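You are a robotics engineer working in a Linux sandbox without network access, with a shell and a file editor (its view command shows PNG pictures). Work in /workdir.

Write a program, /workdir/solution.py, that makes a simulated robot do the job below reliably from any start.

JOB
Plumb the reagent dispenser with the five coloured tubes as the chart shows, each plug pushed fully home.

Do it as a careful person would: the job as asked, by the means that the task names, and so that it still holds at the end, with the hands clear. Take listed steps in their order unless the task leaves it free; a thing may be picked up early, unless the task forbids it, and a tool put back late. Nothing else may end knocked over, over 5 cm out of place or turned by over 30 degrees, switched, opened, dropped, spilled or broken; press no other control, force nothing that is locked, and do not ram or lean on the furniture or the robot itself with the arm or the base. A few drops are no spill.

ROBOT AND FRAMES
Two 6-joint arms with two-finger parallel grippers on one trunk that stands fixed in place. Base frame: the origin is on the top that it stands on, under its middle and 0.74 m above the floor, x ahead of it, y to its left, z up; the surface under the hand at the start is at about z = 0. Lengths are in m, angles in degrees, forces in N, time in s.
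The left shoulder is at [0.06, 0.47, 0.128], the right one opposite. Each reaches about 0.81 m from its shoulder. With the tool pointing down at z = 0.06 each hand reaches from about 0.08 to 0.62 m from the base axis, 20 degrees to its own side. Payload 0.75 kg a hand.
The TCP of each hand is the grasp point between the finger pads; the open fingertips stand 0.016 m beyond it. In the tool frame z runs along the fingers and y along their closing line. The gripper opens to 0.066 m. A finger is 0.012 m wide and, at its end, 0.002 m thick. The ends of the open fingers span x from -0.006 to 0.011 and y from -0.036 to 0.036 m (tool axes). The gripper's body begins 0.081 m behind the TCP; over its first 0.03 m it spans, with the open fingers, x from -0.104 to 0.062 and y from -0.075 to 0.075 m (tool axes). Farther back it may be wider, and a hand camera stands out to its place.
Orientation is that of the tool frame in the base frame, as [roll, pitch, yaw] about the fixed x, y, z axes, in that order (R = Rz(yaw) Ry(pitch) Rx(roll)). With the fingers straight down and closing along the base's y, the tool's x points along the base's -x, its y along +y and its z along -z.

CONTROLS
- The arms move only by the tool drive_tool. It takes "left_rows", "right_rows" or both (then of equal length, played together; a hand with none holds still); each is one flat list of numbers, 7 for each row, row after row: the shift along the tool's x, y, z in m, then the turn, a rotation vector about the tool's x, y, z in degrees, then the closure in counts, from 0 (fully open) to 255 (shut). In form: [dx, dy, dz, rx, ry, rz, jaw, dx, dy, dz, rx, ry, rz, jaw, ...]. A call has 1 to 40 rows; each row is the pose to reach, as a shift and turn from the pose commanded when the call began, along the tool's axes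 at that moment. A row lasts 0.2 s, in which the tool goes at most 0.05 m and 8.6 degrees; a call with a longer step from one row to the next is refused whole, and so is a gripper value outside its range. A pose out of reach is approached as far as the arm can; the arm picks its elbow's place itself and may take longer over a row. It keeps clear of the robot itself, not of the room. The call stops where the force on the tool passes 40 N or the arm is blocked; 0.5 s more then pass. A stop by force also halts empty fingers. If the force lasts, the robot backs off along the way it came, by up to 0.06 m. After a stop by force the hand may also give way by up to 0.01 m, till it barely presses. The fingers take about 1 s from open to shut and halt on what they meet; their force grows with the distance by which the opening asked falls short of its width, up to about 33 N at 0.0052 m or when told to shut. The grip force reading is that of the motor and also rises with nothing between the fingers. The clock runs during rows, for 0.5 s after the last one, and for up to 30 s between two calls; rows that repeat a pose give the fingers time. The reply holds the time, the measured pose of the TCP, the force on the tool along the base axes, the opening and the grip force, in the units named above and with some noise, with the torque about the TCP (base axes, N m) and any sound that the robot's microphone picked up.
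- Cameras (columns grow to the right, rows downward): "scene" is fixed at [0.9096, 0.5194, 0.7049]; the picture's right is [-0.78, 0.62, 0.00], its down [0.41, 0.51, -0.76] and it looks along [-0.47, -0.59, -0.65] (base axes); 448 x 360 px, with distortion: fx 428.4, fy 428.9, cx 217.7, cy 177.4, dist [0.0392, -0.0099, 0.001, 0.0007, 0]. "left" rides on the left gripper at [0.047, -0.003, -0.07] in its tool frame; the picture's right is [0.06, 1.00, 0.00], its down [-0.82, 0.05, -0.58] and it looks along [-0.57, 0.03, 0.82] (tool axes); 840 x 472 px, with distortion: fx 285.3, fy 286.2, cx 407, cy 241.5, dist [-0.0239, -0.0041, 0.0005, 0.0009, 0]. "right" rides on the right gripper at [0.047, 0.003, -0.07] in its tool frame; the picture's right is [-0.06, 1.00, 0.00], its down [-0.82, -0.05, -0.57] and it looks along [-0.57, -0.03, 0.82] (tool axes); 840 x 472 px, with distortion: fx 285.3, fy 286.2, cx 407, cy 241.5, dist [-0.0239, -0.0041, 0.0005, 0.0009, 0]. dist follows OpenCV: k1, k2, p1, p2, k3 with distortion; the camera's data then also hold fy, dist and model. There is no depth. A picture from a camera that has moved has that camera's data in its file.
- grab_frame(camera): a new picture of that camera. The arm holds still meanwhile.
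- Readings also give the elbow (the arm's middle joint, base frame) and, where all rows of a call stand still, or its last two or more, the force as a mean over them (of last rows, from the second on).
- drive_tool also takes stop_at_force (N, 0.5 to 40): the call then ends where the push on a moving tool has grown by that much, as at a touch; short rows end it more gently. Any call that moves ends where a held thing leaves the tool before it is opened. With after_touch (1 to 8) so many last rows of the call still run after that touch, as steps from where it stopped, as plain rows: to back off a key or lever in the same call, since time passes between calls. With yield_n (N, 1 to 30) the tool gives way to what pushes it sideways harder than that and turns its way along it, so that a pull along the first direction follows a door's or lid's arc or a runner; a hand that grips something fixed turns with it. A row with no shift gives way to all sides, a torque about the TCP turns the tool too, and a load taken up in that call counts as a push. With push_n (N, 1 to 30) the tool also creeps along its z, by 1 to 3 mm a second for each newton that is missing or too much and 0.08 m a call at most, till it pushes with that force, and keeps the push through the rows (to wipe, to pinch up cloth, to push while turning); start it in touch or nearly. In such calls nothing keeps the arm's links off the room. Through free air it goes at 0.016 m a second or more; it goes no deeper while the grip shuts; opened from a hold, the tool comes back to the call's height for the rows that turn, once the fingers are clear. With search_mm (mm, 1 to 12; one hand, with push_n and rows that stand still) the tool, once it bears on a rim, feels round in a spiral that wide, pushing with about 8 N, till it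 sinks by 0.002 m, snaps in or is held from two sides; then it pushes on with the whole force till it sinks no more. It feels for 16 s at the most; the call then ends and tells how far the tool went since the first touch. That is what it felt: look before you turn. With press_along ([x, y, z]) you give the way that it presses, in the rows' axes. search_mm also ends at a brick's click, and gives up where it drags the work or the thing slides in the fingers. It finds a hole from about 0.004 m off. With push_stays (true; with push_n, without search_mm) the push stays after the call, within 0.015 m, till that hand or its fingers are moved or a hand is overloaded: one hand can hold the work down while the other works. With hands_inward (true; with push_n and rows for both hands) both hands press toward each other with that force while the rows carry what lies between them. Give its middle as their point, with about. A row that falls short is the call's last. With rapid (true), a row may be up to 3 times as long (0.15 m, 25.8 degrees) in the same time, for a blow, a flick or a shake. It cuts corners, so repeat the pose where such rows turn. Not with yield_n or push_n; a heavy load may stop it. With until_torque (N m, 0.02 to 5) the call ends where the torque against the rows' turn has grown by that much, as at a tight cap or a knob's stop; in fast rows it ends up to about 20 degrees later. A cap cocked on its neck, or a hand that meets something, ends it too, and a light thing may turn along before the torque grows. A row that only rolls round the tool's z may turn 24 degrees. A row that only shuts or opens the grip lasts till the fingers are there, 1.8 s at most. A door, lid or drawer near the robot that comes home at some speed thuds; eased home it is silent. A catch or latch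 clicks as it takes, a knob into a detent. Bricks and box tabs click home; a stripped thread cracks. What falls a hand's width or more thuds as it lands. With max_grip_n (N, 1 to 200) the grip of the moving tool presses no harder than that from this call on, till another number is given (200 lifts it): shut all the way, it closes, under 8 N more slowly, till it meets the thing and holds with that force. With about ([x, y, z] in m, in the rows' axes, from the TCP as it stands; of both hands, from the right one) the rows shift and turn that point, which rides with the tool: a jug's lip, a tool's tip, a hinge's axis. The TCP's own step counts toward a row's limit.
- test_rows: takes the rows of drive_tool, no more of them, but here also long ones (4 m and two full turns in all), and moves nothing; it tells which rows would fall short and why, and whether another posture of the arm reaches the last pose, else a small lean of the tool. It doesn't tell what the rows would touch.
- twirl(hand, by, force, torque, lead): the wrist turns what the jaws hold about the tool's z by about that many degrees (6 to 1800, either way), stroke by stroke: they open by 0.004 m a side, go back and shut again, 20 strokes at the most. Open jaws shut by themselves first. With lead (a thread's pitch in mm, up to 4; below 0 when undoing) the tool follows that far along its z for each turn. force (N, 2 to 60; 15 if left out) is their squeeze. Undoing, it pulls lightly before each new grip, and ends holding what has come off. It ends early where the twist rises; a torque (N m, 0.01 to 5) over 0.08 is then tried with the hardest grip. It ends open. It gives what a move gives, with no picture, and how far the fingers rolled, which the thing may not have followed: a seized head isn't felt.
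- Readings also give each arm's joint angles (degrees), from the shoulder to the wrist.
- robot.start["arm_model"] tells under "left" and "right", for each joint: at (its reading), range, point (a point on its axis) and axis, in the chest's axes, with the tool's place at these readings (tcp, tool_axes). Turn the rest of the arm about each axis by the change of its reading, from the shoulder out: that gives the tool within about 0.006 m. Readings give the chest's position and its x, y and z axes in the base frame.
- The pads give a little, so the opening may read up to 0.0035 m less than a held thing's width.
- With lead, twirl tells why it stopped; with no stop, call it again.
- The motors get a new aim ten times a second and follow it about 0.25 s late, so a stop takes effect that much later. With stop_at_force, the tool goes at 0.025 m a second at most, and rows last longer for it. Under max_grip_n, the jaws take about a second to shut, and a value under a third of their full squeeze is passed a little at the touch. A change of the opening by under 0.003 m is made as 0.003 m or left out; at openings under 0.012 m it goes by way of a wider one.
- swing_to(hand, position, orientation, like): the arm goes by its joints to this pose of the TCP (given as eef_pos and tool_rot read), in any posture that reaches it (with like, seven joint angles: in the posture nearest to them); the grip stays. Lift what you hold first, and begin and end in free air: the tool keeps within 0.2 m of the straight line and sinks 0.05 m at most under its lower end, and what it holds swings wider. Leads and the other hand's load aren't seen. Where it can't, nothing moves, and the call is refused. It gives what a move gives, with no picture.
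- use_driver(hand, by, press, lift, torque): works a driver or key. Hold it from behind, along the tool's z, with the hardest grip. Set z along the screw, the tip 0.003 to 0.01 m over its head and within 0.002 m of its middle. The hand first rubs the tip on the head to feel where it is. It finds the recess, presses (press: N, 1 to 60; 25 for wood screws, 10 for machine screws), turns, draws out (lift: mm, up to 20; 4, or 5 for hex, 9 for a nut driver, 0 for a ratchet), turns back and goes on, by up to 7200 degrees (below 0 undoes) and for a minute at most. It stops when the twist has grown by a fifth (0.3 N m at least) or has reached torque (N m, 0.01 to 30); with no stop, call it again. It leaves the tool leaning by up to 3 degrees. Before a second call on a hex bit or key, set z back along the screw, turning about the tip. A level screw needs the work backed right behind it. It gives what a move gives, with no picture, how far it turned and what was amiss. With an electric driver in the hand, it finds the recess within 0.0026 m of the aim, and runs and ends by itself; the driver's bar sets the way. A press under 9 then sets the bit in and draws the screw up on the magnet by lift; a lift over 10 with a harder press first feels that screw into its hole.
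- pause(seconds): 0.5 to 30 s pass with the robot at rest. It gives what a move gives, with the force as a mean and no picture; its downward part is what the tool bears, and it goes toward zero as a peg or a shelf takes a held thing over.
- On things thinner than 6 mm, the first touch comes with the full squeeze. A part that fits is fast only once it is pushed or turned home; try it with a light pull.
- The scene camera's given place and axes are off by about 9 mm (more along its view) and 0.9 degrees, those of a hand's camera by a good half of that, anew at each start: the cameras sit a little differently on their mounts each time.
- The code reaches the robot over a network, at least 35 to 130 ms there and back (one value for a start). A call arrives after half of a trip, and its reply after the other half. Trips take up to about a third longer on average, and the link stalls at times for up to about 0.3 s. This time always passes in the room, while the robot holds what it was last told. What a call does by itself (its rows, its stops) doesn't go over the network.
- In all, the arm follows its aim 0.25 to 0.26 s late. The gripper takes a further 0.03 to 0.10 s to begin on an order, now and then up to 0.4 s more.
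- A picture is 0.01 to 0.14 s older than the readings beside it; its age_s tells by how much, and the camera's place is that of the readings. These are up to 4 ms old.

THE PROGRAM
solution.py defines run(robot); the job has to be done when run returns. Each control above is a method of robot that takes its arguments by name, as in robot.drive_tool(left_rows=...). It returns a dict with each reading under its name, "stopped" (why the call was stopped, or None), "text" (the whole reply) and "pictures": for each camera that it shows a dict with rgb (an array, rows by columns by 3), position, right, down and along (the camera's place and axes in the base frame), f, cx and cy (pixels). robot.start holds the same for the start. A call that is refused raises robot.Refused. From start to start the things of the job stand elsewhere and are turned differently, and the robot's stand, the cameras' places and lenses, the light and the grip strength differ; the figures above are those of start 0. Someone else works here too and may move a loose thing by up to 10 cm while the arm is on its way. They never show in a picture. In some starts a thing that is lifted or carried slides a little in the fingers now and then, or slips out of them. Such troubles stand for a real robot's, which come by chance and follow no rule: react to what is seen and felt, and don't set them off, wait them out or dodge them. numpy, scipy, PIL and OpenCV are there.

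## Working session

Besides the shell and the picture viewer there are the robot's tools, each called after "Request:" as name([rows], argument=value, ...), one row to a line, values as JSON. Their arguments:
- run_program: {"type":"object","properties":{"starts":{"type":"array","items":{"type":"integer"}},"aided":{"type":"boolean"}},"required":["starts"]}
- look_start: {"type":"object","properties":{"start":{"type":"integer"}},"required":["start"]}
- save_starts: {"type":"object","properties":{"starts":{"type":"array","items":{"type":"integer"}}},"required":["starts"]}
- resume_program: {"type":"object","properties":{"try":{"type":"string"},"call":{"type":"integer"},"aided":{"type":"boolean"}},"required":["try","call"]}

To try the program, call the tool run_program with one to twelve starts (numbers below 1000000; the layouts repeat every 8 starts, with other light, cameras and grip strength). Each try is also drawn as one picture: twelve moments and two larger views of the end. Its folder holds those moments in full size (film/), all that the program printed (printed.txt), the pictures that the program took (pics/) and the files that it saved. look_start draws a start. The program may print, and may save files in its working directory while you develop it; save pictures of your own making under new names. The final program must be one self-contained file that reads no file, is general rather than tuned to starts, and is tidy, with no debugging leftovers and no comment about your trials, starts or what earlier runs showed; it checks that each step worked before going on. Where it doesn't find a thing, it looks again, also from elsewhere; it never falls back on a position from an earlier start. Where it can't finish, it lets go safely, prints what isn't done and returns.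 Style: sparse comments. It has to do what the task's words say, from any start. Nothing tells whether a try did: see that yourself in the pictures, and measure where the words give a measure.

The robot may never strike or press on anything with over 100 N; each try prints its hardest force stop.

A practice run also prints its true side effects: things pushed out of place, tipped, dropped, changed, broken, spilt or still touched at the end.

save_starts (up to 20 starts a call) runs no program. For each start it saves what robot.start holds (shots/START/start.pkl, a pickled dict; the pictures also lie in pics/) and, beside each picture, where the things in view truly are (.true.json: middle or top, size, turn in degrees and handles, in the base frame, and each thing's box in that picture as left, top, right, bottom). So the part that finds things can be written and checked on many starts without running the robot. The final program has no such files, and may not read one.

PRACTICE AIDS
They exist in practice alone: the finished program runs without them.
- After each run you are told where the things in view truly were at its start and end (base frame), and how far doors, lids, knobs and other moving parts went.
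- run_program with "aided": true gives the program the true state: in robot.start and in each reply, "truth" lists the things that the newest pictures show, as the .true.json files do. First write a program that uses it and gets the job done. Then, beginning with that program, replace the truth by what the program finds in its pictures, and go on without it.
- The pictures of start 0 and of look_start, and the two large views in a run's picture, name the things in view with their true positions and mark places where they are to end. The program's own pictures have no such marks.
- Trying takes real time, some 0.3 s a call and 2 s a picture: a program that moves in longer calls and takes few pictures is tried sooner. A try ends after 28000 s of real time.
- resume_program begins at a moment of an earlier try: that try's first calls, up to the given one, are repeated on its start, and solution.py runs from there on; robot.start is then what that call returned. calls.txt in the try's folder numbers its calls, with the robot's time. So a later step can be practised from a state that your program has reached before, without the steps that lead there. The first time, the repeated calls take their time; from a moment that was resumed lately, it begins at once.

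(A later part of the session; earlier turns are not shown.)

```bash
cd /workdir; cat src/p7_survey.py src/p8_plan.py
```

```text
# ---------------------------------------------------------------- getting to know the bench

HOME, CLEARLY_HOME = 0.002, 0.0014


class Survey:
    """Finds the dispenser, the chart and the tubes, and calibrates the arms on the way."""

    def __init__(self, link, room):
        self.link, self.room, self.views, self.swatches = link, room, [], None

    @staticmethod
    def parked(arm):
        return arm.nominal.solve(Pose((0.36, 0.44 if arm.side == "left" else -0.44, 0.26), ry(170)))

    def park(self, arm):
        if np.abs(self.parked(arm) - arm.q).max() > 5:
            path = self.room.route({arm: self.parked(arm)})
            if path is None:
                self.room.go({arm: self.parked(arm)}, most_drag=1.0)
            else:
                follow([arm], path)

    def view(self, arm, postures):
        """A picture from the first of the postures that the arm can get to, or None."""
        for q in postures[:4]:
            path = self.room.route({arm: q})
            if path is not None:
                follow([arm], path)
                arm.grip(FULL_GAP)
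                return arm.look()
        return None

    @staticmethod
    def new_postures(arm, postures, eyes=None):
        """The postures, first those that are far from these eyes, or else from the arm's earlier sightings."""
        if eyes is None:
            novelty = cdist(postures, [q for q, _, _ in arm.sightings]).min(1) / 60
        else:
            novelty = cdist((arm.chain.tool(postures) @ arm.mount).p, eyes + [9 * UP]).min(1) / 0.15
        return postures[np.argsort(-np.minimum(novelty, 1), kind="stable")]

    def first_sight(self, arm):
        """Looks for the dispenser, first where the arm believes it to be."""
        side = 0.08 if arm.side == "left" else -0.12
        elsewhere = [self.room.base.out((x, y + side, 0.06)) for y in (0, -side) for x in (0.25, 0.4, 0.12)]
        for target in [np.array([0, side, 0.06]), np.array([0.02, 0, 0.06])] + elsewhere:
            postures = self.room.viewpoints(arm, target, (0.27, 0.34), (60, 90), count=3000)
            view = self.view(arm, postures[np.abs(arm.chain.tool(postures).R[:, 1, 1]) > 0.85])
            if view is None:
                continue
            base = arm.chain.shoulder @ arm.nominal.shoulder.inverse()
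            frame, score = find_dispenser(view.at(base.inverse() @ view.pose))
            if score > 12:
                arm.stand_in(frame)
                view.pose = arm.tool @ arm.mount
                if arm.sight(view):
                    return
                arm.stand_in(base.inverse())
        raise Trouble("the dispenser was not found")

    def calibrate(self, arm):
        self.first_sight(arm)
        side = 1 if arm.side == "left" else -1
        for x, y in itertools.islice(itertools.cycle(((0, 0), (0.03, 0.15), (0.08, 0.04), (0.08, 0.14))), 10):
            target = np.array([x, side * y - 0.03, 0.12 if side * y < -0.06 and x < 0.05 else 0.065])
            view = self.view(arm, self.new_postures(arm, self.room.viewpoints(arm, target, (0.24, 0.32), (60, 90))))
            if view is not None and arm.sight(view):
                self.views.append(view)
            if len(arm.sightings) >= 5:
                return
        raise Trouble("the dispenser could not be seen well enough")

    def study_chart(self, arm, scene):
        """Finds the chart and returns what it says."""
        views = list(self.views)
        frame, score = find_chart(views + [scene], Pose((-0.25, 0.05, 0)), 0.25)
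        for attempt in range(8):
            target = frame.out(on_chart([self.room.random.uniform(-0.1, 0.1) if attempt else -0.03], [0.17]))[0]
            if score < 12 and attempt % 2:
                target = np.array([-0.25, self.room.random.uniform(-0.15, 0.2), 0.15])
            if attempt in (3, 6):
                self.park(arm)
                arm = self.room.other(arm)
            far = 0.12 - target[0]
            postures = self.room.viewpoints(arm, target, (far, far + 0.15), (10, 60), (130, 230), 6000)
            view = self.view(arm, self.new_postures(arm, postures, [view.pose.p for view in views[len(self.views):]]))
            if view is None:
                continue
            views.append(view)
            frame, score = find_chart(views, Pose((-0.25, 0.05, 0)), 0.25)
            wanted = read_chart(views, frame)
            if wanted:
                self.room.chart = [part.placed(frame) for part in CHART]
                self.swatches = frame.out(on_chart([KEY_ACROSS] * len(KEY_UP), KEY_UP))
                return wanted
        raise Trouble("the chart could not be read")

    def begin(self):
        """Returns the two ports of each colour."""
        left, right = self.room.arms
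        frame, _ = find_dispenser(View(self.link.robot.start["pictures"]["scene"]))
        for arm in self.room.arms:
            arm.stand_in(frame)
        for arm in self.room.arms:
            self.park(arm)
        scene = self.link.picture("scene")
        frame, _ = find_dispenser(scene)
        for arm in self.room.arms:
            arm.stand_in(frame)
        self.calibrate(left)
        self.park(left)
        right.stand_in(self.room.base.inverse())
        self.calibrate(right)
        return self.study_chart(right, scene.at(self.room.base @ scene.pose))

    def find_tubes(self):
        """Returns the plugs of each colour, and the pairs of colours of which the first had better be taken before the second."""
        g = grid(x=np.arange(0.08, 0.23, 0.03), y=np.arange(-0.42, 0.37, 0.03))
        views = self.views + list(self.cover(lambda: np.c_[g["x"], g["y"], 0 * g["x"]], self.views, (55, 90), 0.07))
        plugs, self.views = {colour: self.plugs_in(views, colour) for colour in COLOURS}, []
        votes = collections.Counter(pair for view in views for pair, count in crossings(view, self.room.screens()).items() if count >= 5)
        outermost = {colour: max([0] + [plug.frame.p[0] for plug in found]) for colour, found in plugs.items()}
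        return plugs, [(a, b) for a, b in votes if votes[a, b] > 1 and (votes[b, a] < 2 or outermost[a] > outermost[b])]

    def plugs_in(self, views, colour):
        decoys = [(seat_frame(port, 0).p, 0.012) for port, fitted in self.room.plugged.items() if fitted == colour]
        decoys.append((self.swatches[COLOURS.index(colour)], 0.025))
        return find_plugs(views, colour, self.room.on_bench, self.room.screens(), decoys)[:2]

    def look_at(self, target, earlier):
        """A picture of the target by the nearer arm, from elsewhere than the earlier views; None if there's no way."""
        for arm in sorted(self.room.arms, key=lambda a: norm(a.chain.shoulder.p - target)):
            self.park(self.room.other(arm))
            postures = self.room.viewpoints(arm, target, (0.22, 0.32), (50, 90), count=2500)
            view = self.view(arm, self.new_postures(arm, postures, [view.pose.p for view in earlier]))
            if view is not None:
                return view
        return None

    def search(self, colour, guess):
        """Looks over the bench, first around the guess; yields the loose plugs of the colour as the pictures come."""
        spots = [np.array([x, y, 0.01]) for x in (0.14, -0.06) for y in (-0.33, -0.11, 0.11, 0.33)]
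        views = []
        for target in [guess, guess] + sorted(spots, key=lambda spot: norm(spot - guess)):
            view = self.look_at(target, views)
            if view is not None:
                views = self.views = views[-2:] + [view]
                if len(views) > 1:
                    yield self.plugs_in(views, colour)

    def litter(self, places):
        """The share of the table around each place that was covered with tubes at the last search."""
        g = grid(x=np.arange(-30, 31, 2), y=np.arange(-30, 31, 2), z=(3,))
        points = places[:, None] * [1, 1, 0] + 0.001 * np.c_[g["x"], g["y"], g["z"]]
        shares = [np.zeros(len(places))]
        for view in self.views:
            uv = view.project(points)
            shares.append(np.mean(view.shows(uv) & np.any([sample(view.layer(colour), uv) > 0.5 for colour in COLOURS], 0), 1))
        return np.max(shares, 0)

    def best_view(self, targets, distances, steepness, gain, least):
        """A picture of one of the targets for which `gain` is greatest; None if that stays under `least`."""
        options = []
        for arm, target in itertools.product(self.room.arms, targets):
            postures = self.room.viewpoints(arm, target, distances, steepness, count=4000)
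            other = self.room.other(arm)
            effort = np.abs(other.q - self.parked(other)).max() / 1000
            options += [(gain(arm.outlook(q)) / (1 + effort + np.abs(q - arm.q).max() / 1000), arm, q) for q in postures[::len(postures) // 40 + 1]]
        for _, arm, q in sorted((option for option in options if option[0] > least), key=lambda option: -option[0])[:4]:
            self.park(self.room.other(arm))
            view = self.view(arm, [q])
            if view is not None:
                return view
        return None

    def cover(self, spots, earlier, steepness, least):
        """Yields pictures that, with the earlier ones, show from several sides the places that `spots` gives."""
        views, screens = list(earlier), self.room.screens()
        for _ in range(8):
            points = spots()
            points = points[self.room.random.permutation(len(points))[:300]]
            if len(points) < 30:
                return
            sights = [(in_sight(view, points, screens), unit(points - view.pose.p)) for view in views]
            need = 0.55 ** sum((seen for seen, _ in sights), np.zeros(len(points)))

            def gain(view):
                rays = unit(points - view.pose.p)
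                fresh = np.min([need] + [need * np.where(seen, norm(np.cross(rays, old)) / 0.6, 1) for seen, old in sights], 0)
                return np.mean(fresh * in_sight(view, points, [RACK]))

            view = self.best_view([np.average(points, 0, need), *points[np.argsort(-need)[:2]]], (0.24, 0.36), steepness, gain, least)
            if view is None:
                return
            views.append(view)
            yield view

    def trace(self):
        """Looks at the fitted tubes, to learn where they run."""
        thicket = self.room.thicket
        for view in self.cover(lambda: np.vstack([np.zeros((0, 3)), *thicket.cells.values()]), [], (20, 90), 0.14):
            thicket.carve(view, self.room.screens())

    def gauge(self):
        """How high each plug stands in its port, seen from close by and low down; None for those that can't be seen so."""
        readings, eyes, screens = {port: [] for port in self.room.plugged}, collections.defaultdict(list), self.room.screens()

        def worth(view, port):
            middle = seat_frame(port, 0).p
            toward = view.pose.p - middle
            front = middle + 0.012 * unit(toward * [1, 1, 0]) + np.array([[-0.008], [0.008]]) * UP
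            new = all(angle(toward, eye - middle) > 20 for eye in eyes[port])
            plain = self.room.thicket.distance(np.linspace(middle + 0.035 * unit(toward), view.pose.p, 15)).min() > 0.003
            return new * in_sight(view, front, screens, 0.2).all() * (angle(toward, UP) > 58) * (1.3 - 2 * norm(toward) - 0.6 * (not plain))

        tries = collections.Counter()
        while pending := [port for port, heights in readings.items() if tries[port] < 4 and len(heights) < 3 and not 0 < len(heights) == sum(h < CLEARLY_HOME for h in heights)]:
            tries[pending[0]] += 1
            view = self.best_view([seat_frame(pending[0], 0).p], (0.12, 0.19), (0, 30),
                                  lambda outlook: worth(outlook, pending[0]) and sum(worth(outlook, port) for port in pending), 0.1)
            for port in [port for port in pending if view is not None and worth(view, port)]:
                eyes[port].append(view.pose.p)
                height = standing_height(view.at(sight_port(view, port, self.room.plugged, []).frame), port, self.room.plugged[port])
                readings[port].append(np.inf if height is None else height)
        return {port: np.median(heights) if heights else None for port, heights in readings.items()}


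# ---------------------------------------------------------------- choosing poses

PAD = np.array([0.0025, 0, 0.0125])
LEAN = 53.0
HOVER = 0.0145
OPEN = 0.029
HEADINGS = np.arange(0, 360, 5.0)


def grasp_pose(lean=LEAN, flip=0.0, yaw=0.0):
    """The tool in a plug's frame, leaning by so many degrees from the plug's axis toward its x."""
    R = rx(yaw) @ ry(-lean) @ rz(flip)
    return Pose(-0.0015 * UP - R @ PAD, R)


def well_placed(grasp):
    """Whether the pads are on the plug's body, with the camera on the side of its nose."""
    pad = grasp.out(PAD)
    return grasp.R[1, 1] > 0.9 and abs(pad[0]) < 0.006 and -0.01 < pad[2] < 0.005


def finger_room(frame, others):
    """How far to the -y and the +y side of a plug the fingers should come down, so as to pass between it and the others."""
    near = [p[1] for other in others if abs((p := frame.into(other.frame.p))[2]) < 0.025 and abs(p[0]) < 0.012]
    return [max(min([OPEN / 2] + [abs(y) / 2 - 0.001 for y in near if y * sign > 0]), 0.0085) for sign in (-1, 1)]


class Planner:
    def __init__(self, room):
        self.room, self.arms = room, room.arms

    def ease(self, arm, tools, gap, solids=None):
        """How much room the arm has with the tool in these poses, in metres; nearness to a joint's limit counts as less."""
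        q = arm.chain.solve(tools)
        ease = 0.002 * arm.chain.slack(q).clip(-10, 10)
        able = ease > 0
        if able.any():
            ease[able] = np.minimum(ease[able], self.room.free(arm, q[able], solids, gap=gap, tips=False))
        return ease

    def seat_ease(self, arm, port, grasp, solids):
        """For each of HEADINGS, the room that the arm has while it pushes a plug into the port."""
        seats = seat_frame(port, HEADINGS) @ grasp
        return np.min([self.ease(arm, tools, 0.02, solids) for tools in (seats.shifted(-0.001 * UP), seats.shifted(0.04 * UP), seats.back(0.035))], 0)

    def brushing(self, arm, tools, gap):
        """What speaks against these poses of the tool, as they are among the fitted tubes."""
        q = arm.chain.solve(tools)
        return np.where(np.isnan(q).any(-1), 1.0, 100 * self.room.brush(arm, np.nan_to_num(q), gap=gap).sum(-1))

    def best_seat(self, arm, port, grasp, partner, near=None):
        """The plug's frame in the port that suits the arm best, and the room it then has; `partner` is the tube's other port."""
        seats = seat_frame(port, HEADINGS)
        ease = self.seat_ease(arm, port, grasp, self.room.solids(set(self.room.plugged) - {port} | {partner}))
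        q = arm.chain.solve(seats @ grasp)
        cost = 6 * np.exp(-ease / 0.005) + np.exp(-arm.chain.slack(q) / 15) + 0.5 * level(HEADINGS) @ unit(mouth(partner) - mouth(port))
        tools = seats @ grasp
        cost += sum(self.brushing(arm, way, 0.02) for way in (tools, tools.shifted(0.04 * UP), tools.back(0.05), tools.back(0.1))) / 3
        eyes = (tools @ arm.mount).p + HOVER * UP
        cost += 3 * hidden_by([stem(other)[0] for other in self.room.plugged if other != port], mouth(port), eyes)
        best = np.argmin(cost + np.nan_to_num(norm(q - (q if near is None else near))) / 200)
        return seats[best], ease[best]

    def seat_room(self, arm, grasp, port, partner):
        """The room that the arm has when it pushes a plug that is held like this into the port; below zero if it can't."""
        sound = 35 < angle(grasp.R[:, 2], UP) < 79 and well_placed(grasp)
        return self.best_seat(arm, port, grasp, partner)[1] if sound else -1.0

    def schedule(self, wanted, plugs, stacked):
        """Orders the tubes and shares out their ports so that the hands have most room: (colour, {arm: port}).

        Other things being equal, upper tubes go before lower ones and outer ones before inner ones.
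        """
        bare = {(arm, port): self.seat_ease(arm, port, grasp_pose(), self.room.solids(())) for arm in self.arms for port in PORTS}
        beside = {(arm, port, other): self.seat_ease(arm, port, grasp_pose(), stem(other))
                  for arm, port in bare for other in PORTS if 0 < abs(PORTS[other][0] - PORTS[port][0]) < 0.12}

        def cost(arm, port, taken, done):
            ease = np.min([bare[arm, port]] + [beside.get((arm, port, other), bare[arm, port]) for other in taken], 0).max()
            arches = sum(np.prod([PORTS[end][0] - PORTS[port][0] for end in wanted[colour]]) < 0 for colour in done)
            return 6 * np.exp(-ease / 0.003) + arches

        plans = {frozenset(): (0.0, [])}
        for count in range(len(COLOURS)):
            for done, (sum_so_far, steps) in [item for item in plans.items() if len(item[0]) == count]:
                taken = [port for colour in done for port in wanted[colour]]
                for colour, (a, b), flip in itertools.product(COLOURS, (self.arms, self.arms[::-1]), (1, -1)):
                    first, second = wanted[colour][::flip]
                    crossed = (a.side == "left") == (PORTS[first][0] < PORTS[second][0])
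                    total = sum_so_far + cost(a, first, taken, done) + cost(b, second, taken + [first], done)
                    total += 0.5 * crossed + 2 * first.startswith("bottle") + 0.8 * sum(lower == colour and upper not in done for upper, lower in stacked)
                    total += 0.05 * count * max([0] + [abs(plug.frame.p[1]) for plug in plugs[colour]])
                    if colour not in done and total < plans.get(done | {colour}, (np.inf,))[0]:
                        plans[done | {colour}] = (total, steps + [(colour, {a: first, b: second})])
        return plans[frozenset(COLOURS)][1]

    def grasps(self, arm, plug, others=(), cord=None, near=None):
        """The arm's ways to take the plug, the best first: cost, the plug's frame, and the tool in it."""
        if plug.lying:
            g = grid(lean=(LEAN, 47, 60, 70, 80, 90, 105, 120), flip=(0, 180), yaw=(0, -12, 12, -24, 24), roll=(0,))
        else:
            g = grid(lean=(LEAN, 47, 59, 65, 75, 90, 115), flip=(0, 180), yaw=(0,), roll=np.arange(0, 360, 10))
        frames = plug_frame(plug.frame.p, plug.axis) @ Pose(np.zeros((len(g["roll"]), 3)), rz(g["roll"]))
        grasps = grasp_pose(g["lean"], g["flip"], g["yaw"])
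        tools = frames @ grasps
        ease = np.minimum(self.ease(arm, tools, 0.03), self.ease(arm, tools.back(0.05), 0.03))
        able = np.nonzero(ease > 0.001)[0]
        q = arm.chain.solve(tools[able])
        ease[able] = np.minimum(ease[able], self.room.apart(arm, q, gap=0.03))
        cost = np.abs(g["lean"] - LEAN) / 10 + g["flip"] / 60 + np.abs(g["yaw"]) / 12 + 4 * np.exp(-ease / 0.005) + 30 * plug.clutter
        cost[able] += 2 * np.exp(-self.room.free(arm, q, others, gap=0.028).clip(0) / 0.003) + norm(q - (q if near is None else near)) / 100
        cost[able] += (self.brushing(arm, tools[able], 0.03) + self.brushing(arm, tools[able].back(0.05), 0.03)) / 2
        if cord and len(able):
            cost[able] += 6 * np.exp(-self.room.free(arm, q, [cord], gap=0.036).clip(-0.002) / 0.005)
        return [(cost[k], frames[k], grasps[k]) for k in np.argsort(cost) if ease[k] > 0.001]

    def grasps_for(self, arm, plug, port, partner, **scene):
        """Like `grasps`, with more cost for those that leave little or no room at the port."""
        ways, rooms = [], {}
        for cost, frame, grasp in self.grasps(arm, plug, **scene)[:40]:
            kind = round(angle(grasp.R[:, 2], UP) / 3), grasp.R[1, 1] > 0
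            if kind not in rooms:
                rooms[kind] = self.seat_room(arm, grasp, port, partner)
            ways.append((cost + 3 * np.exp(-max(rooms[kind], 0) / 0.004), frame, grasp))
        return sorted(ways, key=lambda way: way[0])

    def catch_costs(self, arm, place, near):
        """The tool's poses for taking a plug that hangs straight down at the place, and what speaks against each."""
        tools = plug_frame(place + 0 * level(HEADINGS), 0 * level(HEADINGS) - UP, level(HEADINGS)) @ grasp_pose()
        q = np.nan_to_num(arm.chain.solve(tools))
        cost = 6 * np.exp(-self.ease(arm, tools, 0.03).clip(-0.002) / 0.007) + norm(q - near).clip(0, 200) / 100
        cost += self.brushing(arm, tools, 0.03).clip(0, 20)
        return tools, ndimage.uniform_filter1d(cost, 5, mode="wrap")

    def hanging_holds(self, holder, rotations, offsets, middle, near):
        """Poses for the holder's tool with the places where the free plug then hangs, the best first.

        With the tool in one of the `rotations`, the free plug hangs at that one's offset from it. The other hand
        has to take it, in a posture like `near`; the tube is then to go to `middle`.
        """
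        catcher = self.room.other(holder)
        g = grid(x=(0.11, 0.14, 0.17), y=np.arange(-0.24, 0.25, 0.03), z=(0.07, 0.1, 0.13, 0.17))
        places = np.c_[g["x"], g["y"], g["z"]]
        catching = np.array([self.catch_costs(catcher, place, near)[1].min() for place in places])
        catching += np.abs(g["y"] - middle[1]) / 0.15 + g["z"] / 0.2 + 0.3 * self.room.random.random(len(places))
        catching += 4 * np.exp(-self.room.thicket.distance(places[:, None] + np.arange(0, 0.2, 0.02)[:, None] * UP).min(1) / 0.025)
        holds, bending = [], 0.8 * (1 - (rotations @ holder.held.axis)[:, 2])
        for k in np.argsort(catching)[:60]:
            tools = Pose(places[k] - offsets, rotations)
            q = holder.chain.solve(tools)
            cost = 6 * np.exp(-holder.chain.slack(q).clip(-20) / 8) + np.nan_to_num(norm(q - holder.q)) / 200 + bending
            best = np.argmin(cost)
            if holder.chain.slack(q[best]) > 0:
                holds.append((cost[best] + catching[k], tools[best], places[k]))
        return [hold[1:] for hold in sorted(holds, key=lambda hold: hold[0])]

    def waiting_postures(self, arm, port, partner, busy, tether):
        """Where the arm may wait near its port, while the other one in the `busy` postures plugs in the tube's other end."""
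        seat, _ = self.best_seat(arm, port, arm.grasp, partner, arm.q)
        g = grid(x=np.arange(-0.12, 0.19, 0.03), y=np.arange(-0.15, 0.16, 0.03), z=(0.03, 0.06, 0.1, 0.14, 0.18), yaw=(0, -30, 30))
        shifts = np.c_[g["x"], g["y"], g["z"]]
        tools = Pose(seat.p + shifts, rz(g["yaw"]) @ seat.R) @ arm.grasp
        q = arm.chain.solve(tools)
        able = (self.ease(arm, tools, 0.015) > 0.015) & (norm(arm.tail(q) - seat_frame(partner, 0).out(TAIL)) < tether - 0.03)
        q, cost = q[able], (norm(shifts) / 0.05 + np.abs(g["yaw"]) / 60)[able]
        apart = np.min([self.room.apart(arm, q, theirs) for theirs in busy], 0)
        cost += 4 * np.exp(-apart / 0.01) + 2 * self.brushing(arm, tools[able], 0.015)
        return [q[k] for k in np.argsort(cost) if apart[k] > 0.005]

    def truing_poses(self, arm, lean, litter):
        """Poses in which the tool would grip a plug on the open table with this lean, each with that plug's axis; the best first."""
        yaws = np.arange(0, 360, 15)
        g = grid(x=np.arange(0.085, 0.19, 0.02), y=np.arange(-0.45, 0.43, 0.03), yaw=yaws)
        places, axes = np.c_[g["x"], g["y"], np.full(len(g["x"]), BODY_FLAT)], level(g["yaw"])
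        tools = plug_frame(places, axes) @ grasp_pose(lean)
        ease = np.minimum(self.ease(arm, tools, 0.015), self.ease(arm, tools.shifted(0.04 * UP - 0.01 * axes), 0.015))
        able = np.nonzero(ease > 0.002)[0]
        q = arm.chain.solve(tools[able])
        cost = (norm(places - arm.tool.p) / 0.1 + 20 * litter(places[::len(yaws)]).repeat(len(yaws)) + 5 * np.exp(-ease.clip(0) / 0.004))[able]
        cost += norm(q - arm.q) / 100 + self.brushing(arm, tools[able], 0.015) + 100 * (self.room.apart(arm, q) < 0.01)
        return [(tools[k], axes[k]) for k in able[np.argsort(cost)]]

    def resting_poses(self, arm, takers, origin, stretch, litter):
        """Poses of the tool that lay its plug on the open table, the best first.

        One of the `takers` is to grip it well there. The tube comes from `origin`, and needs `stretch` of table;
        `litter` tells what lies around places.
        """
        yaws = np.arange(0, 360, 15)
        g = grid(x=(0.09, 0.115, 0.14, 0.165), y=np.arange(-0.45, 0.43, 0.03), yaw=yaws)
        places = np.c_[g["x"], g["y"], np.full(len(g["x"]), BODY_FLAT)]
        retakes, costs = plug_frame(places, level(g["yaw"])) @ grasp_pose(), []
        for taker in takers:
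            ease = np.minimum(self.ease(taker, retakes, 0.03), self.ease(taker, retakes.back(0.05), 0.03))
            costs.append(12 * np.exp(-ease.clip(0) / 0.004) + self.brushing(taker, retakes, 0.03))
        cost = ndimage.uniform_filter1d(np.min(costs, 0).reshape(-1, len(yaws)), 3, mode="wrap").ravel()
        drawn = (places - origin) * [1, 1, 0]
        cost += (angle(drawn, level(g["yaw"])) / 45) ** 2 + np.maximum(stretch - norm(drawn), 0) / 0.05
        spots = places[::len(yaws)]
        curtains = np.linspace(origin * [1, 1, 0], spots, 12, axis=1)[:, :, None] + np.arange(0, 0.2, 0.03)[:, None] * UP
        cost += (30 * litter(spots) + 2 * np.exp(-self.room.thicket.distance(curtains).min((1, 2)) / 0.02)).repeat(len(yaws))
        options = []
        for dip, rise in ((0, 0.0025), (15, 0.005), (45, 0.012)):
            tools = plug_frame(places + rise * UP, (rz(g["yaw"]) @ ry(dip))[..., 0]) @ arm.grasp
            ease = np.minimum(self.ease(arm, tools, 0.03), self.ease(arm, tools.shifted(0.03 * UP), 0.03))
            able = np.nonzero(ease > 0.002)[0]
            q = arm.chain.solve(tools[able])
            own = dip / 25 + 3 * np.exp(-ease[able] / 0.004) + norm(q - arm.q) / 150 + self.brushing(arm, tools[able], 0.03)
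            options += [(total, tools[k]) for k, total, apart in zip(able, cost[able] + own, self.room.apart(arm, q)) if apart > 0.01]
        return [tool for _, tool in sorted(options, key=lambda option: option[0])]
```

```bash
cd /workdir; sed -n 1,300p src/p9_job.py
```

```text
# ---------------------------------------------------------------- the job

PROBES = 0.001 * np.array([(-0.5, 0), (-2, 0), (1.2, 0), (-0.5, 0), (-3.3, 0), (2.6, 0), (-1, 1.5), (-1, -1.5), (0.5, 0)])
FORCES = (8, 11, 14, 17, 20, 23, 26)
PLUG_GAP = (0.0115, 0.0175)
LOOSE = 4


class Tube:
    """What is known of one tube; `ports` tells which arm takes which port, in their order."""

    def __init__(self, colour, ports, plugs):
        self.colour, self.ports, self.missed, self.regrips = colour, ports, [], 0
        a, b = (mouth(port) for port in ports.values())
        self.middle = (a + b) / 2
        self.place = plugs[0].frame.p if plugs else self.middle * [0, 1, 0] + [0.14, 0, 0]
        self.length = 0.23 + 0.77 * abs(a[1] - b[1])
        self.between_tails, self.tether = self.length - 2 * norm(TAIL), self.length - 0.1

    def partner(self, port):
        return next(other for other in self.ports.values() if other != port)

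    def arm_for(self, port):
        return next(arm for arm, own in self.ports.items() if own == port)


class Job:
    def __init__(self, robot):
        self.link = Link(robot)
        self.arms = [Arm(self.link, side) for side in SIDES]
        self.room = Room(self.arms)
        self.survey, self.planner = Survey(self.link, self.room), Planner(self.room)
        self.tubes, self.unsure = [], {}

    # ---- taking hold and letting go

    def grab(self, arm, plug):
        expected = arm.tool.inverse() @ plug.frame
        arm.grip(0)
        if not PLUG_GAP[0] < arm.gap < PLUG_GAP[1]:
            raise Trouble("the fingers did not close on the plug")
        arm.held = Plug(plug.colour, plug_frame(expected.p * [1, 0, 1], expected.R[:, 2] * [1, 0, 1], expected.R[:, 0]))
        arm.leans = [arm.held.lean]

    def close_in(self, arm, plug, frame, grasp):
        """From a stand-off, homes in on the plug by eye and takes it."""
        for back in (0.05, 0.02, 0.02, 0.02, 0.02):
            arm.settle((frame @ grasp).back(back), 0.002, 1)
            before, plug = plug, follow_plug(plug, arm.look())
            if plug is None or (plug.lying and (norm(plug.frame.p - before.frame.p) > 0.009 or angle(plug.axis, before.axis) > 20)):
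                raise Trouble("the plug is no longer where it was")
            frame = plug_frame(plug.frame.p, plug.axis * [1, 1, not plug.lying], frame.R[:, 0])
            if back < 0.03 and norm(plug.frame.p - before.frame.p) < 0.004:
                break
        arm.settle(frame @ grasp, tries=2)
        self.grab(arm, plug)

    @staticmethod
    def inspect(arm, *guesses):
        """Measures how the plug sits in the fingers, unless it is hidden; returns the picture."""
        view, colour = arm.look(), arm.held.colour
        if arm.gap < PLUG_GAP[0]:
            raise Trouble("the plug slipped out of the fingers")
        own = view.at(arm.mount)
        own.mask = np.zeros_like(view.mask)
        fit = max((fit_held(own, plug) for plug in (arm.held, *guesses)), key=lambda one: one.match)
        if fit.match > 0.37:
            # The camera sees the plug side on, so one picture can misjudge its lean.
            plug = Plug(colour, fit.frame)
            arm.leans = arm.leans[-2:] + [plug.lean]
            arm.held = Plug(colour, refine_plug([own], colour, plug.tipped(np.median(arm.leans), plug.frame.p).frame, 0.003, 1, (3, 2, 2), True).frame)
        return view

    def takers(self, tube):
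        """The port for which each arm would take a loose plug of the tube."""
        seated = self.seated(tube)
        if not seated:
            return tube.ports
        port = tube.partner(seated[0])
        return {arm: port for arm in self.arms if arm is tube.arm_for(port) or self.planner.seat_room(arm, grasp_pose(), port, seated[0]) > 0.003}

    def ready(self, tube, arm, well=False):
        """Whether the arm can plug in what it holds, the way it holds it; `well` asks for about as good a grip as any."""
        port = self.takers(tube).get(arm)
        if port is None:
            return False
        spare, best = (self.planner.seat_room(arm, grasp, port, tube.partner(port)) for grasp in (arm.grasp, grasp_pose()))
        return spare > -0.001 and (not well or (41 < arm.held.lean < 68 and spare > min(0.003, best - 0.003)))

    def ways_to_pick(self, tube, plugs):
        ways, takers = [], self.takers(tube)
        for arm, plug in itertools.product(self.arms, plugs):
            others = [Post((0, 0), BODY_RADIUS, (-0.012, 0.02), p.frame) for p in plugs if p is not plug]
            missed = sum(norm(plug.frame.p - place) < 0.015 for place in tube.missed)
            port = takers.get(arm) or next(iter(takers.values()))
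            for cost, frame, grasp in self.planner.grasps_for(arm, plug, port, tube.partner(port), others=others)[:8]:
                ways.append((cost + missed * (2 + 2 * self.room.random.random()), arm, plug, frame, grasp))
        return sorted(ways, key=lambda way: way[0])

    def pick(self, tube):
        """Takes a loose plug of the tube."""
        ways, seated = [], self.seated(tube)
        for plugs in self.survey.search(tube.colour, tube.place):
            if seated and plugs:
                plugs = plugs[:1]
                self.room.thicket.span(tube.colour, [seat_frame(seated[0], 0).out(TAIL), plugs[0].frame.out(TAIL)], tube.between_tails)
                for view in self.survey.views:
                    self.room.thicket.carve(view, self.room.screens())
            if ways := self.ways_to_pick(tube, plugs):
                break
        for _, arm, plug, frame, grasp in ways[:4]:
            self.survey.park(self.room.other(arm))
            path = self.room.route({arm: arm.chain.solve((frame @ grasp).back(0.05))})
            if path is not None:
                break
        else:
            raise Trouble("no loose plug within reach")
        self.room.thicket.drop(tube.colour)
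        tube.place = plug.frame.p
        tube.missed.append(plug.frame.p)
        sides = finger_room(frame, [other for other in plugs if other is not plug]) if grasp.R[1, 1] ** 2 > 0.99 else (OPEN / 2,) * 2
        arm.grip(sum(sides))
        follow([arm], path)
        self.close_in(arm, plug, frame, grasp.shifted([0, (sides[1] - sides[0]) / 2, 0]))
        tube.missed.pop()
        arm.slide(arm.tool.back(0.02).shifted(0.02 * UP))
        self.inspect(arm)

    def reins(self, tube, arm):
        """A test for paths of the arm that keeps the tube slack, where its other end is fixed or held."""
        other = self.room.other(arm)
        ends = [seat_frame(port, 0).out(TAIL) for port in self.seated(tube)] + ([other.tail(other.q)] if other.held else [])
        if not ends:
            return None
        most = max(tube.tether - 0.015, norm(arm.tail(arm.q) - ends[0]) + 0.004)
        return lambda paths: most - norm(arm.tail(paths[arm]) - ends[0])

    def lay_down(self, tube, arm):
        """Puts the held plug on the table, so that it can be gripped well from there."""
        reins, seated = self.reins(tube, arm), self.seated(tube)
        if not reins and arm.tool.p[2] < 0.8 * tube.length:
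            with contextlib.suppress(Trouble):
                self.dangle(tube, arm)
        origin, stretch = mouth(seated[0]) if seated else tube.place, 0.12 if reins else 0.9 * tube.length
        tools = self.planner.resting_poses(arm, self.takers(tube), origin, stretch, self.survey.litter)
        slack = (tool for tool in tools if not reins or reins({arm: arm.chain.solve(tool)}) > 0.01)
        for tool in itertools.islice(slack, 6):
            path = self.room.route({arm: arm.chain.solve(tool.shifted(0.03 * UP))}, leeway=reins, effort=150)
            if path is not None:
                follow([arm], path, 0.025)
                arm.settle(tool, 0.002, 2)
                break
        tube.place = arm.tool.out(PAD) * [1, 1, 0]
        self.let_go(arm)

    def true_up(self, tube, arm):
        """Rights the plug in the loosened fingers by rolling it flat onto the table."""
        reins, before = self.reins(tube, arm), arm.held
        lean = np.clip(LEAN, before.lean - 45, before.lean + 45)
        tips = np.radians(np.linspace(before.lean - lean, 0, 6))[:, None]
        options = self.planner.truing_poses(arm, lean, self.survey.litter)
        for tool, ahead in itertools.islice((o for o in options if not reins or reins({arm: arm.chain.solve(o[0])}) > 0.015), 8):
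            arc = 0.022 * np.abs(np.sin(tips)) * UP - 0.035 * (1 - np.cos(tips)) * np.sign(tips[0]) * ahead - 0.001 * UP
            sweep = arm.chain.solve(Pose(tool.p + np.vstack([arc[0] + 0.025 * UP, arc]), [tool.R] * 7))
            path = self.room.route({arm: sweep[0]}, leeway=reins, effort=150) if arm.chain.slack(sweep).min() > 0 else None
            if path is not None:
                break
        else:
            raise Trouble("no room to right the plug")
        follow([arm], path, 0.025)
        follow([arm], sweep[1:2, None], 0.01)
        arm.limit_grip(LOOSE)
        try:
            follow([arm], sweep[2:, None], 0.004)
            arm.settle(tool, tries=2)
            arm.press(tool.shifted(-0.001 * UP), 7)
        finally:
            arm.limit_grip(200)
        arm.held, arm.leans, tube.place = before.tipped(lean, PAD), [], tool.p
        arm.slide(arm.tool.back(0.02).shifted(0.02 * UP))
        self.inspect(arm, before, before.tipped((lean + before.lean) / 2, PAD))

    def regrip(self, tube, arm):
        tube.regrips += 1
        if arm in self.takers(tube) and well_placed(arm.grasp) and tube.regrips % 4:
            self.true_up(tube, arm)
        else:
            self.lay_down(tube, arm)

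    @staticmethod
    def let_go(arm):
        arm.grip(0.027)
        arm.slide(arm.tool.back(0.035), 0.012)

    def withdraw(self, arm):
        """Draws the hand out from under the tube that it has let go of, as straight back as there is room."""
        ways = []
        for k, (back, up) in enumerate(((0.07, 0), (0.06, 0.025), (0.045, 0.05), (0.03, 0.07), (0, 0.08))):
            path = arm.chain.solve(arm.tool.line_to(arm.tool.back(back).shifted(up * UP)))
            if arm.chain.slack(path).min() > -2 and self.room.clearance(arm, path).min() > min(self.room.clearance(arm, arm.q) - 0.002, 0.005):
                ways.append((0.3 * k + 100 * self.room.brush(arm, path).sum(-1).mean(), path))
        if ways:
            follow([arm], min(ways, key=lambda way: way[0])[1][:, None], 0.02)

    def give_way(self, tube, arm):
        """Parks the empty hand without taking it through the tube."""
        ends = [seat_frame(port, 0).out(TAIL) for port in self.seated(tube)] + [other.tail(other.q) for other in self.holders()]
        if len(ends) == 2:
            self.room.thicket.span(tube.colour, ends, tube.between_tails)
        try:
            self.survey.park(arm)
        finally:
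            if len(self.seated(tube)) < 2:
                self.room.thicket.drop(tube.colour)

    # ---- getting the second plug into the other hand

    def hoist(self, holder, goal):
        """Rises to the goal's height as steeply as it can, so that the tube is not dragged over the others."""
        shoulder = holder.chain.shoulder.p
        for part in (0, 0.25, 0.5, 0.75):
            place = goal.p + (1 - part) * (holder.tool.p - goal.p) * [1, 1, 0]
            q = holder.chain.solve(Pose(place, rz(heading(place - shoulder) - heading(goal.p - shoulder)) @ goal.R))
            path = self.room.route({holder: q}, 0.03, effort=0) if holder.chain.slack(q) > 0 and norm(place - goal.p) > 0.05 else None
            if path is not None:
                follow([holder], path, 0.025)
                return

    def plugging_posture(self, tube, arm):
        port = tube.ports[arm]
        return arm.chain.solve(self.planner.best_seat(arm, port, grasp_pose(), tube.partner(port))[0] @ grasp_pose())

    def present(self, tube, holder, rotations, offsets):
        """Holds the tube so that its free plug hangs where the other hand can get at it."""
        near = self.plugging_posture(tube, self.room.other(holder))
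        for tool, place in self.planner.hanging_holds(holder, rotations, offsets, tube.middle, near)[:6]:
            q = holder.chain.solve(tool)
            if self.room.route({holder: q}, 0.03) is not None:
                if tool.p[2] > holder.tool.p[2] + 0.08:
                    self.hoist(holder, tool)
                self.room.go({holder: q}, 0.025, margin=0.03)
                tube.place = place
                return
        raise Trouble("no room to let the tube hang")

    def dangle(self, tube, holder):
        g = grid(yaw=np.arange(-120, 121, 15), pitch=(-15, 0, 15, 30, 50), roll=np.arange(0, 360, 30))
        rotations = rz(g["yaw"]) @ ry(90 + g["pitch"]) @ rz(g["roll"])
        rotations = rotations[(rotations @ holder.held.axis)[:, 2] > -0.05]
        axes = rotations @ holder.held.axis
        bend = np.radians(angle(axes, UP))[:, None] / 2
        hang = (0.15 * (1 - np.cos(bend)) - tube.length) * UP - 0.11 * np.sin(bend) * level(heading(axes))
        self.present(tube, holder, rotations, rotations @ holder.held.frame.p + hang)

    def spot_hanging(self, tube, catcher, place, near):
        """The plug that hangs near this place, and the course of its tube."""
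        top = self.room.other(catcher).tool.p
        tools, cost = self.planner.catch_costs(catcher, place, near)
        best = tools[np.argmin(cost)]
        facing, views = heading(best.R[:, 2]), []
        self.room.hanging = [Post(place[:2], 0.05, (0, top[2]))]
        for wide, rise in ((40, 0), (45, 0), (60, 0), (90, 0.08), (180, 0.08)):
            postures = self.room.viewpoints(catcher, place + rise * UP, (0.2, 0.27), (20, 55), (facing - wide, facing + wide), 4000, catcher.chain.solve(best), wide)
            eyes = [view.pose.p for view in views] + [9 * UP]
            view = self.survey.view(catcher, postures[cdist((catcher.chain.tool(postures) @ catcher.mount).p, eyes).min(1) > 0.07])
            if view is not None:
                views = views[-2:] + [view]
                for plug in self.survey.plugs_in(views, tube.colour) if views[1:] else []:
                    if norm(plug.frame.p - top) < tube.length + 0.04 and plug.frame.p[2] < top[2] - 0.08:
                        self.room.hanging = []
                        return plug, hanging_tube(views, plug)
        raise Trouble("the free plug was not found")

    def catch(self, tube, holder):
        catcher = self.room.other(holder)
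        port, near = tube.ports[catcher], self.plugging_posture(tube, catcher)
        self.survey.park(catcher)
        self.dangle(tube, holder)
        for good in (4.5, 7, np.inf):
            plug, cord = self.spot_hanging(tube, catcher, tube.place, near)
            ways = [] if plug.lying else self.planner.grasps_for(catcher, plug, port, tube.partner(port), cord=cord, near=near)
            self.room.hanging = [cord, Post(plug.frame.p[:2], 0.012, (0, plug.frame.p[2]))]
            paths = ((self.room.route({catcher: catcher.chain.solve((frame @ grasp).back(0.05))}), frame, grasp) for cost, frame, grasp in ways[:4] if cost < good)
            if way := next((way for way in paths if way[0] is not None), None):
                break
            if norm((plug.frame.p - holder.tool.p)[:2]) > 0.12:
                raise Trouble("the hanging tube has caught on something")
            turns = rz(np.arange(-45, 46, 15))
            offset = plug.frame.p - holder.tool.p - 0.03 * UP * (plug.frame.p[2] < 0.03)
            self.survey.park(catcher)
            self.room.hanging = []
            self.present(tube, holder, turns @ holder.tool.R, turns @ offset)
        else:
            raise Trouble("the free plug is out of reach")
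        path, frame, grasp = way
        catcher.grip(0.036)
        follow([catcher], path)
        self.room.hanging = []
```

```bash
cd /workdir; sed -n 300,600p src/p9_job.py
```

```text
        self.room.hanging = []
        self.close_in(catcher, plug, frame, grasp)
        for arm in self.arms:
            self.inspect(arm)
        tube.tether = norm(holder.tail(holder.q) - catcher.tail(catcher.q))

    # ---- plugging in

    def carry(self, tube, first):
        """Takes the first arm's plug over its port, while the other hand follows with its own as near as it may."""
        second, port = self.room.other(first), tube.ports[first]
        later = tube.partner(port)
        seat, _ = self.planner.best_seat(first, port, first.grasp, later, first.q)
        hover = (seat @ first.grasp).shifted(HOVER * UP)
        busy = first.chain.solve(Pose([hover.p + 0.02 * UP, hover.p - HOVER * UP, hover.back(0.06).p], [hover.R] * 3))

        def reins(paths):
            return tube.tether + 0.004 - norm(first.tail(paths[first]) - second.tail(paths[second]))

        for q in self.planner.waiting_postures(second, later, port, busy, tube.tether)[:5]:
            path = self.room.route({first: busy[0], second: q}, leeway=reins)
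            if path is not None:
                follow([first, second], path, 0.025)
                return seat
        raise Trouble("no clear way to the ports")

    def follow_on(self, tube, arm, port):
        """Takes the second plug of a tube over its port."""
        seat, _ = self.planner.best_seat(arm, port, arm.grasp, tube.partner(port), arm.q)
        self.room.go({arm: arm.chain.solve((seat @ arm.grasp).shifted((HOVER + 0.02) * UP))}, 0.025, leeway=self.reins(tube, arm))
        return seat

    def locate(self, arm, port):
        """What has to be put before the arm's poses to make them true near this port."""
        view = self.inspect(arm)
        body = Post((0, 0), BODY_RADIUS + 0.001, (-0.02, BODY_HALF + 0.001))
        nose = Post((0, 0), NOSE.radius + 0.001, (0, NOSE.z[1] + 0.001))
        fit = sight_port(view, port, self.room.plugged, [part.placed(arm.tool @ arm.held.frame) for part in (body, nose)])
        return fit.frame @ view.pose.inverse() if fit.found > 14 else Pose()

    def align(self, arm, port, seat):
        """Brings the plug's nose over the bore by eye; returns the seat and the tool's pose for it, as the arm's readings have them."""
        home = seat @ arm.grasp
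        for attempt in range(5):
            arm.settle(home.shifted(HOVER * UP), 0.001, 2)
            goal = self.locate(arm, port).inverse() @ seat
            tilt = (goal @ arm.grasp).step_to(arm.tool)[3:]
            # The plug has some play between the pads, so the last of its tilt is only halved.
            tip = goal.out(NOSE.z[1] * UP)
            home = Pose(tip, turn(tilt * (0.5 if attempt else 0))) @ (goal @ arm.grasp).shifted(-tip)
            miss = (arm.tool @ arm.held.frame).out(NOSE.z[1] * UP) - tip - HOVER * UP
            if norm(miss) < 0.0035 and norm(tilt) < np.radians(4 + 1.5 * attempt):
                return goal, home
        raise Trouble(f"the plug could not be lined up with {port}")

    @staticmethod
    def height(arm, goal):
        return (arm.tool @ arm.held.frame).p[2] - goal.p[2]

    def find_bore(self, arm, port, seat):
        """Feels for the bore with light pushes till the nose is in it; returns the seat as the arm's own readings have it."""
        for attempt, (ahead, aside) in enumerate(PROBES):
            if attempt % 3 == 0:
                goal, aligned = self.align(arm, port, seat)
            home = aligned.shifted(goal.R @ [-ahead, aside, 0])
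            arm.settle(home.shifted(0.013 * UP), 0.0007, 2)
            arm.press(home.shifted(0.01 * UP), 1)
            arm.press(home.shifted(0.0085 * UP), 4)
            if 0.0082 < self.height(arm, goal) < 0.0102:
                arm.press(home.shifted(0.0075 * UP), 7)
            if self.height(arm, goal) < 0.0082:
                self.inspect(arm)
                if angle(arm.tool.R @ arm.held.axis, -UP) > 18:
                    raise Trouble("the plug has tipped in the fingers")
                if self.height(arm, goal) < 0.0092:
                    return goal
        raise Trouble(f"the bore of {port} was not found")

    def insert(self, tube, arm, port, seat):
        self.link.heard, tube.place = "", mouth(port) * [0, 1, 0] + [0.06, 0, 0]
        try:
            goal = self.find_bore(arm, port, seat)
        except Trouble:
            arm.slide(arm.tool.shifted(0.02 * UP))
            raise
        self.room.plugged[port], self.unsure[port] = tube.colour, arm
        self.push_home(arm, port, goal, fresh=True)

    def push_home(self, arm, port, goal, fresh=False):
        """Pushes harder and harder, lets go and checks by eye; a plug that is `fresh` in its port has to be heard to snap home."""
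        home = goal @ arm.grasp
        home = home.shifted((arm.tool.p - home.p) * [1, 1, 0])
        try:
            for force in FORCES:
                if "snap" not in self.link.heard and self.height(arm, goal) > -0.004:
                    arm.press(home.shifted(max(self.height(arm, goal) - 0.003, -0.001) * UP), force)
            arm.press(arm.tool, 0)
        finally:
            self.let_go(arm)
        height, _ = self.examine(arm, port)
        self.withdraw(arm)
        snapped = "snap" in self.link.heard
        if not (snapped if height is None else height < HOME and (snapped or not fresh)):
            raise Trouble(f"the plug in {port} is not home")
        del self.unsure[port]

    def examine(self, arm, port):
        """How far the plug in the port is from home (None if unseen), and the correction for the arm's poses."""
        view = arm.look()
        true = view.at(sight_port(view, port, self.room.plugged, []).frame)
        return standing_height(true, port, self.room.plugged[port]), true.pose @ view.pose.inverse()

    def retake(self, tube, arm, port):
        """Grips the plug that is in the port; returns its seat as the arm's own readings have it."""
        seat, _ = self.planner.best_seat(arm, port, grasp_pose(), tube.partner(port), arm.q)
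        if not self.room.other(arm).held:
            self.survey.park(self.room.other(arm))
        arm.grip(0.027)
        self.room.go({arm: arm.chain.solve((seat @ grasp_pose()).back(0.04))})
        height, correction = self.examine(arm, port)
        goal = correction.inverse() @ seat
        plug = Plug(tube.colour, goal.shifted(max(height or 0, 0) * UP))
        arm.settle((plug.frame @ grasp_pose()).back(0.015), 0.002, 1)
        arm.settle(plug.frame @ grasp_pose(), tries=2)
        try:
            self.grab(arm, plug)
        except Trouble:
            if height is None and arm.gap < PLUG_GAP[0]:
                self.forget(port)
            self.let_go(arm)
            raise
        self.link.heard = ""
        return goal

    def forget(self, port):
        del self.room.plugged[port]
        self.unsure.pop(port, None)

    def unplug(self, tube, arm, port):
        if port.startswith("bottle"):
            raise Trouble(f"pulling the plug would lift {port}")
        goal = self.retake(tube, arm, port)
        self.unsure[port], start = arm, arm.tool
        for force in FORCES:
            arm.press(start.shifted((self.height(arm, goal) + 0.003) * UP), -force)
            if self.height(arm, goal) > 0.008:
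                break
        else:
            self.let_go(arm)
            raise Trouble(f"the plug in {port} does not come out")
        self.forget(port)
        arm.slide(start.shifted(0.035 * UP), 0.01)
        self.inspect(arm)

    # ---- the course of the work

    def seated(self, tube):
        return [port for port in tube.ports.values() if port in self.room.plugged]

    def holders(self):
        return [arm for arm in self.arms if arm.held]

    def done(self, tube):
        return all(port in self.room.plugged and port not in self.unsure for port in tube.ports.values())

    def advance(self, tube, stuck):
        """Does the next step for the tube from whatever state it is in; when `stuck` there, goes a step back instead."""
        seated, holders = self.seated(tube), self.holders()
        unsure = [port for port in seated if port in self.unsure]
        fit, well = ([arm for arm in tube.ports if arm.held and not stuck and self.ready(tube, arm, well)] for well in (False, True))
        ready = well or (fit if len(holders) == 2 or tube.regrips > 2 else [])
        if unsure and not stuck:
            self.push_home(self.unsure[unsure[0]], unsure[0], self.retake(tube, self.unsure[unsure[0]], unsure[0]))
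        elif unsure:
            self.unplug(tube, self.unsure.pop(unsure[0]), unsure[0])
        elif not holders:
            if seated and stuck:
                self.unplug(tube, tube.arm_for(seated[0]), seated[0])
            else:
                self.pick(tube)
        elif seated:
            arm, port = holders[0], tube.partner(seated[0])
            self.give_way(tube, self.room.other(arm))
            if ready:
                self.insert(tube, arm, port, self.follow_on(tube, arm, port))
            else:
                self.regrip(tube, arm)
        elif len(holders) == 2:
            if ready:
                self.insert(tube, ready[0], tube.ports[ready[0]], self.carry(tube, ready[0]))
            else:
                self.lay_down(tube, max(holders, key=lambda arm: arm.tool.p[2]))
        elif stuck:
            self.lay_down(tube, holders[0])
            tube.missed.append(tube.place + BODY_FLAT * UP)
        elif ready or tube.regrips > 4:
            self.catch(tube, holders[0])
        else:
            self.regrip(tube, holders[0])

    def recover(self, tube):
        """Notes which hands have lost their plugs, and opens them."""
        self.room.hanging = []
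        if len(self.seated(tube)) < 2:
            self.room.thicket.drop(tube.colour)
        for arm in self.arms:
            if arm.jaw == 255 and not (arm.held and arm.gap > PLUG_GAP[0]):
                with contextlib.suppress(Trouble):
                    arm.grip(OPEN)

    def plumb(self, tube):
        failures, setbacks, tube.regrips = collections.Counter(), 0, 0
        for _ in range(30):
            if self.done(tube) or setbacks >= 10:
                break
            state = len(self.seated(tube)), len(self.holders()), len(self.unsure)
            stuck = failures[state] >= (2 if self.holders() or self.unsure else 4)
            try:
                self.advance(tube, stuck)
                failures[state] = 0
            except Trouble as trouble:
                print(f"{tube.colour} tube: {trouble}")
                failures[state], setbacks = 0 if stuck else failures[state] + 1, setbacks + 1
                self.recover(tube)
        self.clear_hands(tube)

    def clear_hands(self, tube):
        for arm in self.holders():
            try:
                self.lay_down(tube, arm)
            except Trouble:
                with contextlib.suppress(Trouble):
                    arm.grip(OPEN)
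        for arm in self.arms + self.arms:
            with contextlib.suppress(Trouble):
                self.give_way(tube, arm)

    def trace(self):
        """Learns anew where the fitted tubes run."""
        for tube in self.tubes:
            self.room.thicket.drop(tube.colour)
            if len(self.seated(tube)) == 2:
                self.room.thicket.span(tube.colour, [seat_frame(port, 0).out(TAIL) for port in self.seated(tube)], tube.between_tails)
        with contextlib.suppress(Trouble):
            self.survey.trace()

    def check_ports(self):
        """Marks as unsure the plugs that aren't seen to be home."""
        for port, height in self.survey.gauge().items():
            if height is not None and height > HOME:
                self.unsure[port] = next(tube.arm_for(port) for tube in self.tubes if port in tube.ports.values())

    def prepare(self):
        for last in (False, False, True):
            try:
                wanted = self.survey.begin()
                break
            except Trouble:
                if last:
                    raise
        plugs, stacked = self.survey.find_tubes()
        self.tubes = [Tube(colour, ports, plugs[colour]) for colour, ports in self.planner.schedule(wanted, plugs, stacked)]

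    def work(self):
        self.prepare()
        for _ in range(3):
            for tube in self.tubes:
                if not self.done(tube):
                    self.plumb(tube)
                    self.trace()
            self.check_ports()
            if all(self.done(tube) for tube in self.tubes):
                return

    def retire(self):
        for arm in self.arms + self.arms:
            with contextlib.suppress(Trouble):
                self.survey.park(arm)


def run(robot):
    job = Job(robot)
    try:
        job.work()
    except Trouble as trouble:
        print(f"Stopped: {trouble}")
    job.retire()
    missing = [colour for colour in COLOURS if not any(tube.colour == colour and job.done(tube) for tube in job.tubes)]
    print(f"Not plumbed: {', '.join(missing)}" if missing else "All five tubes are plumbed.")
```

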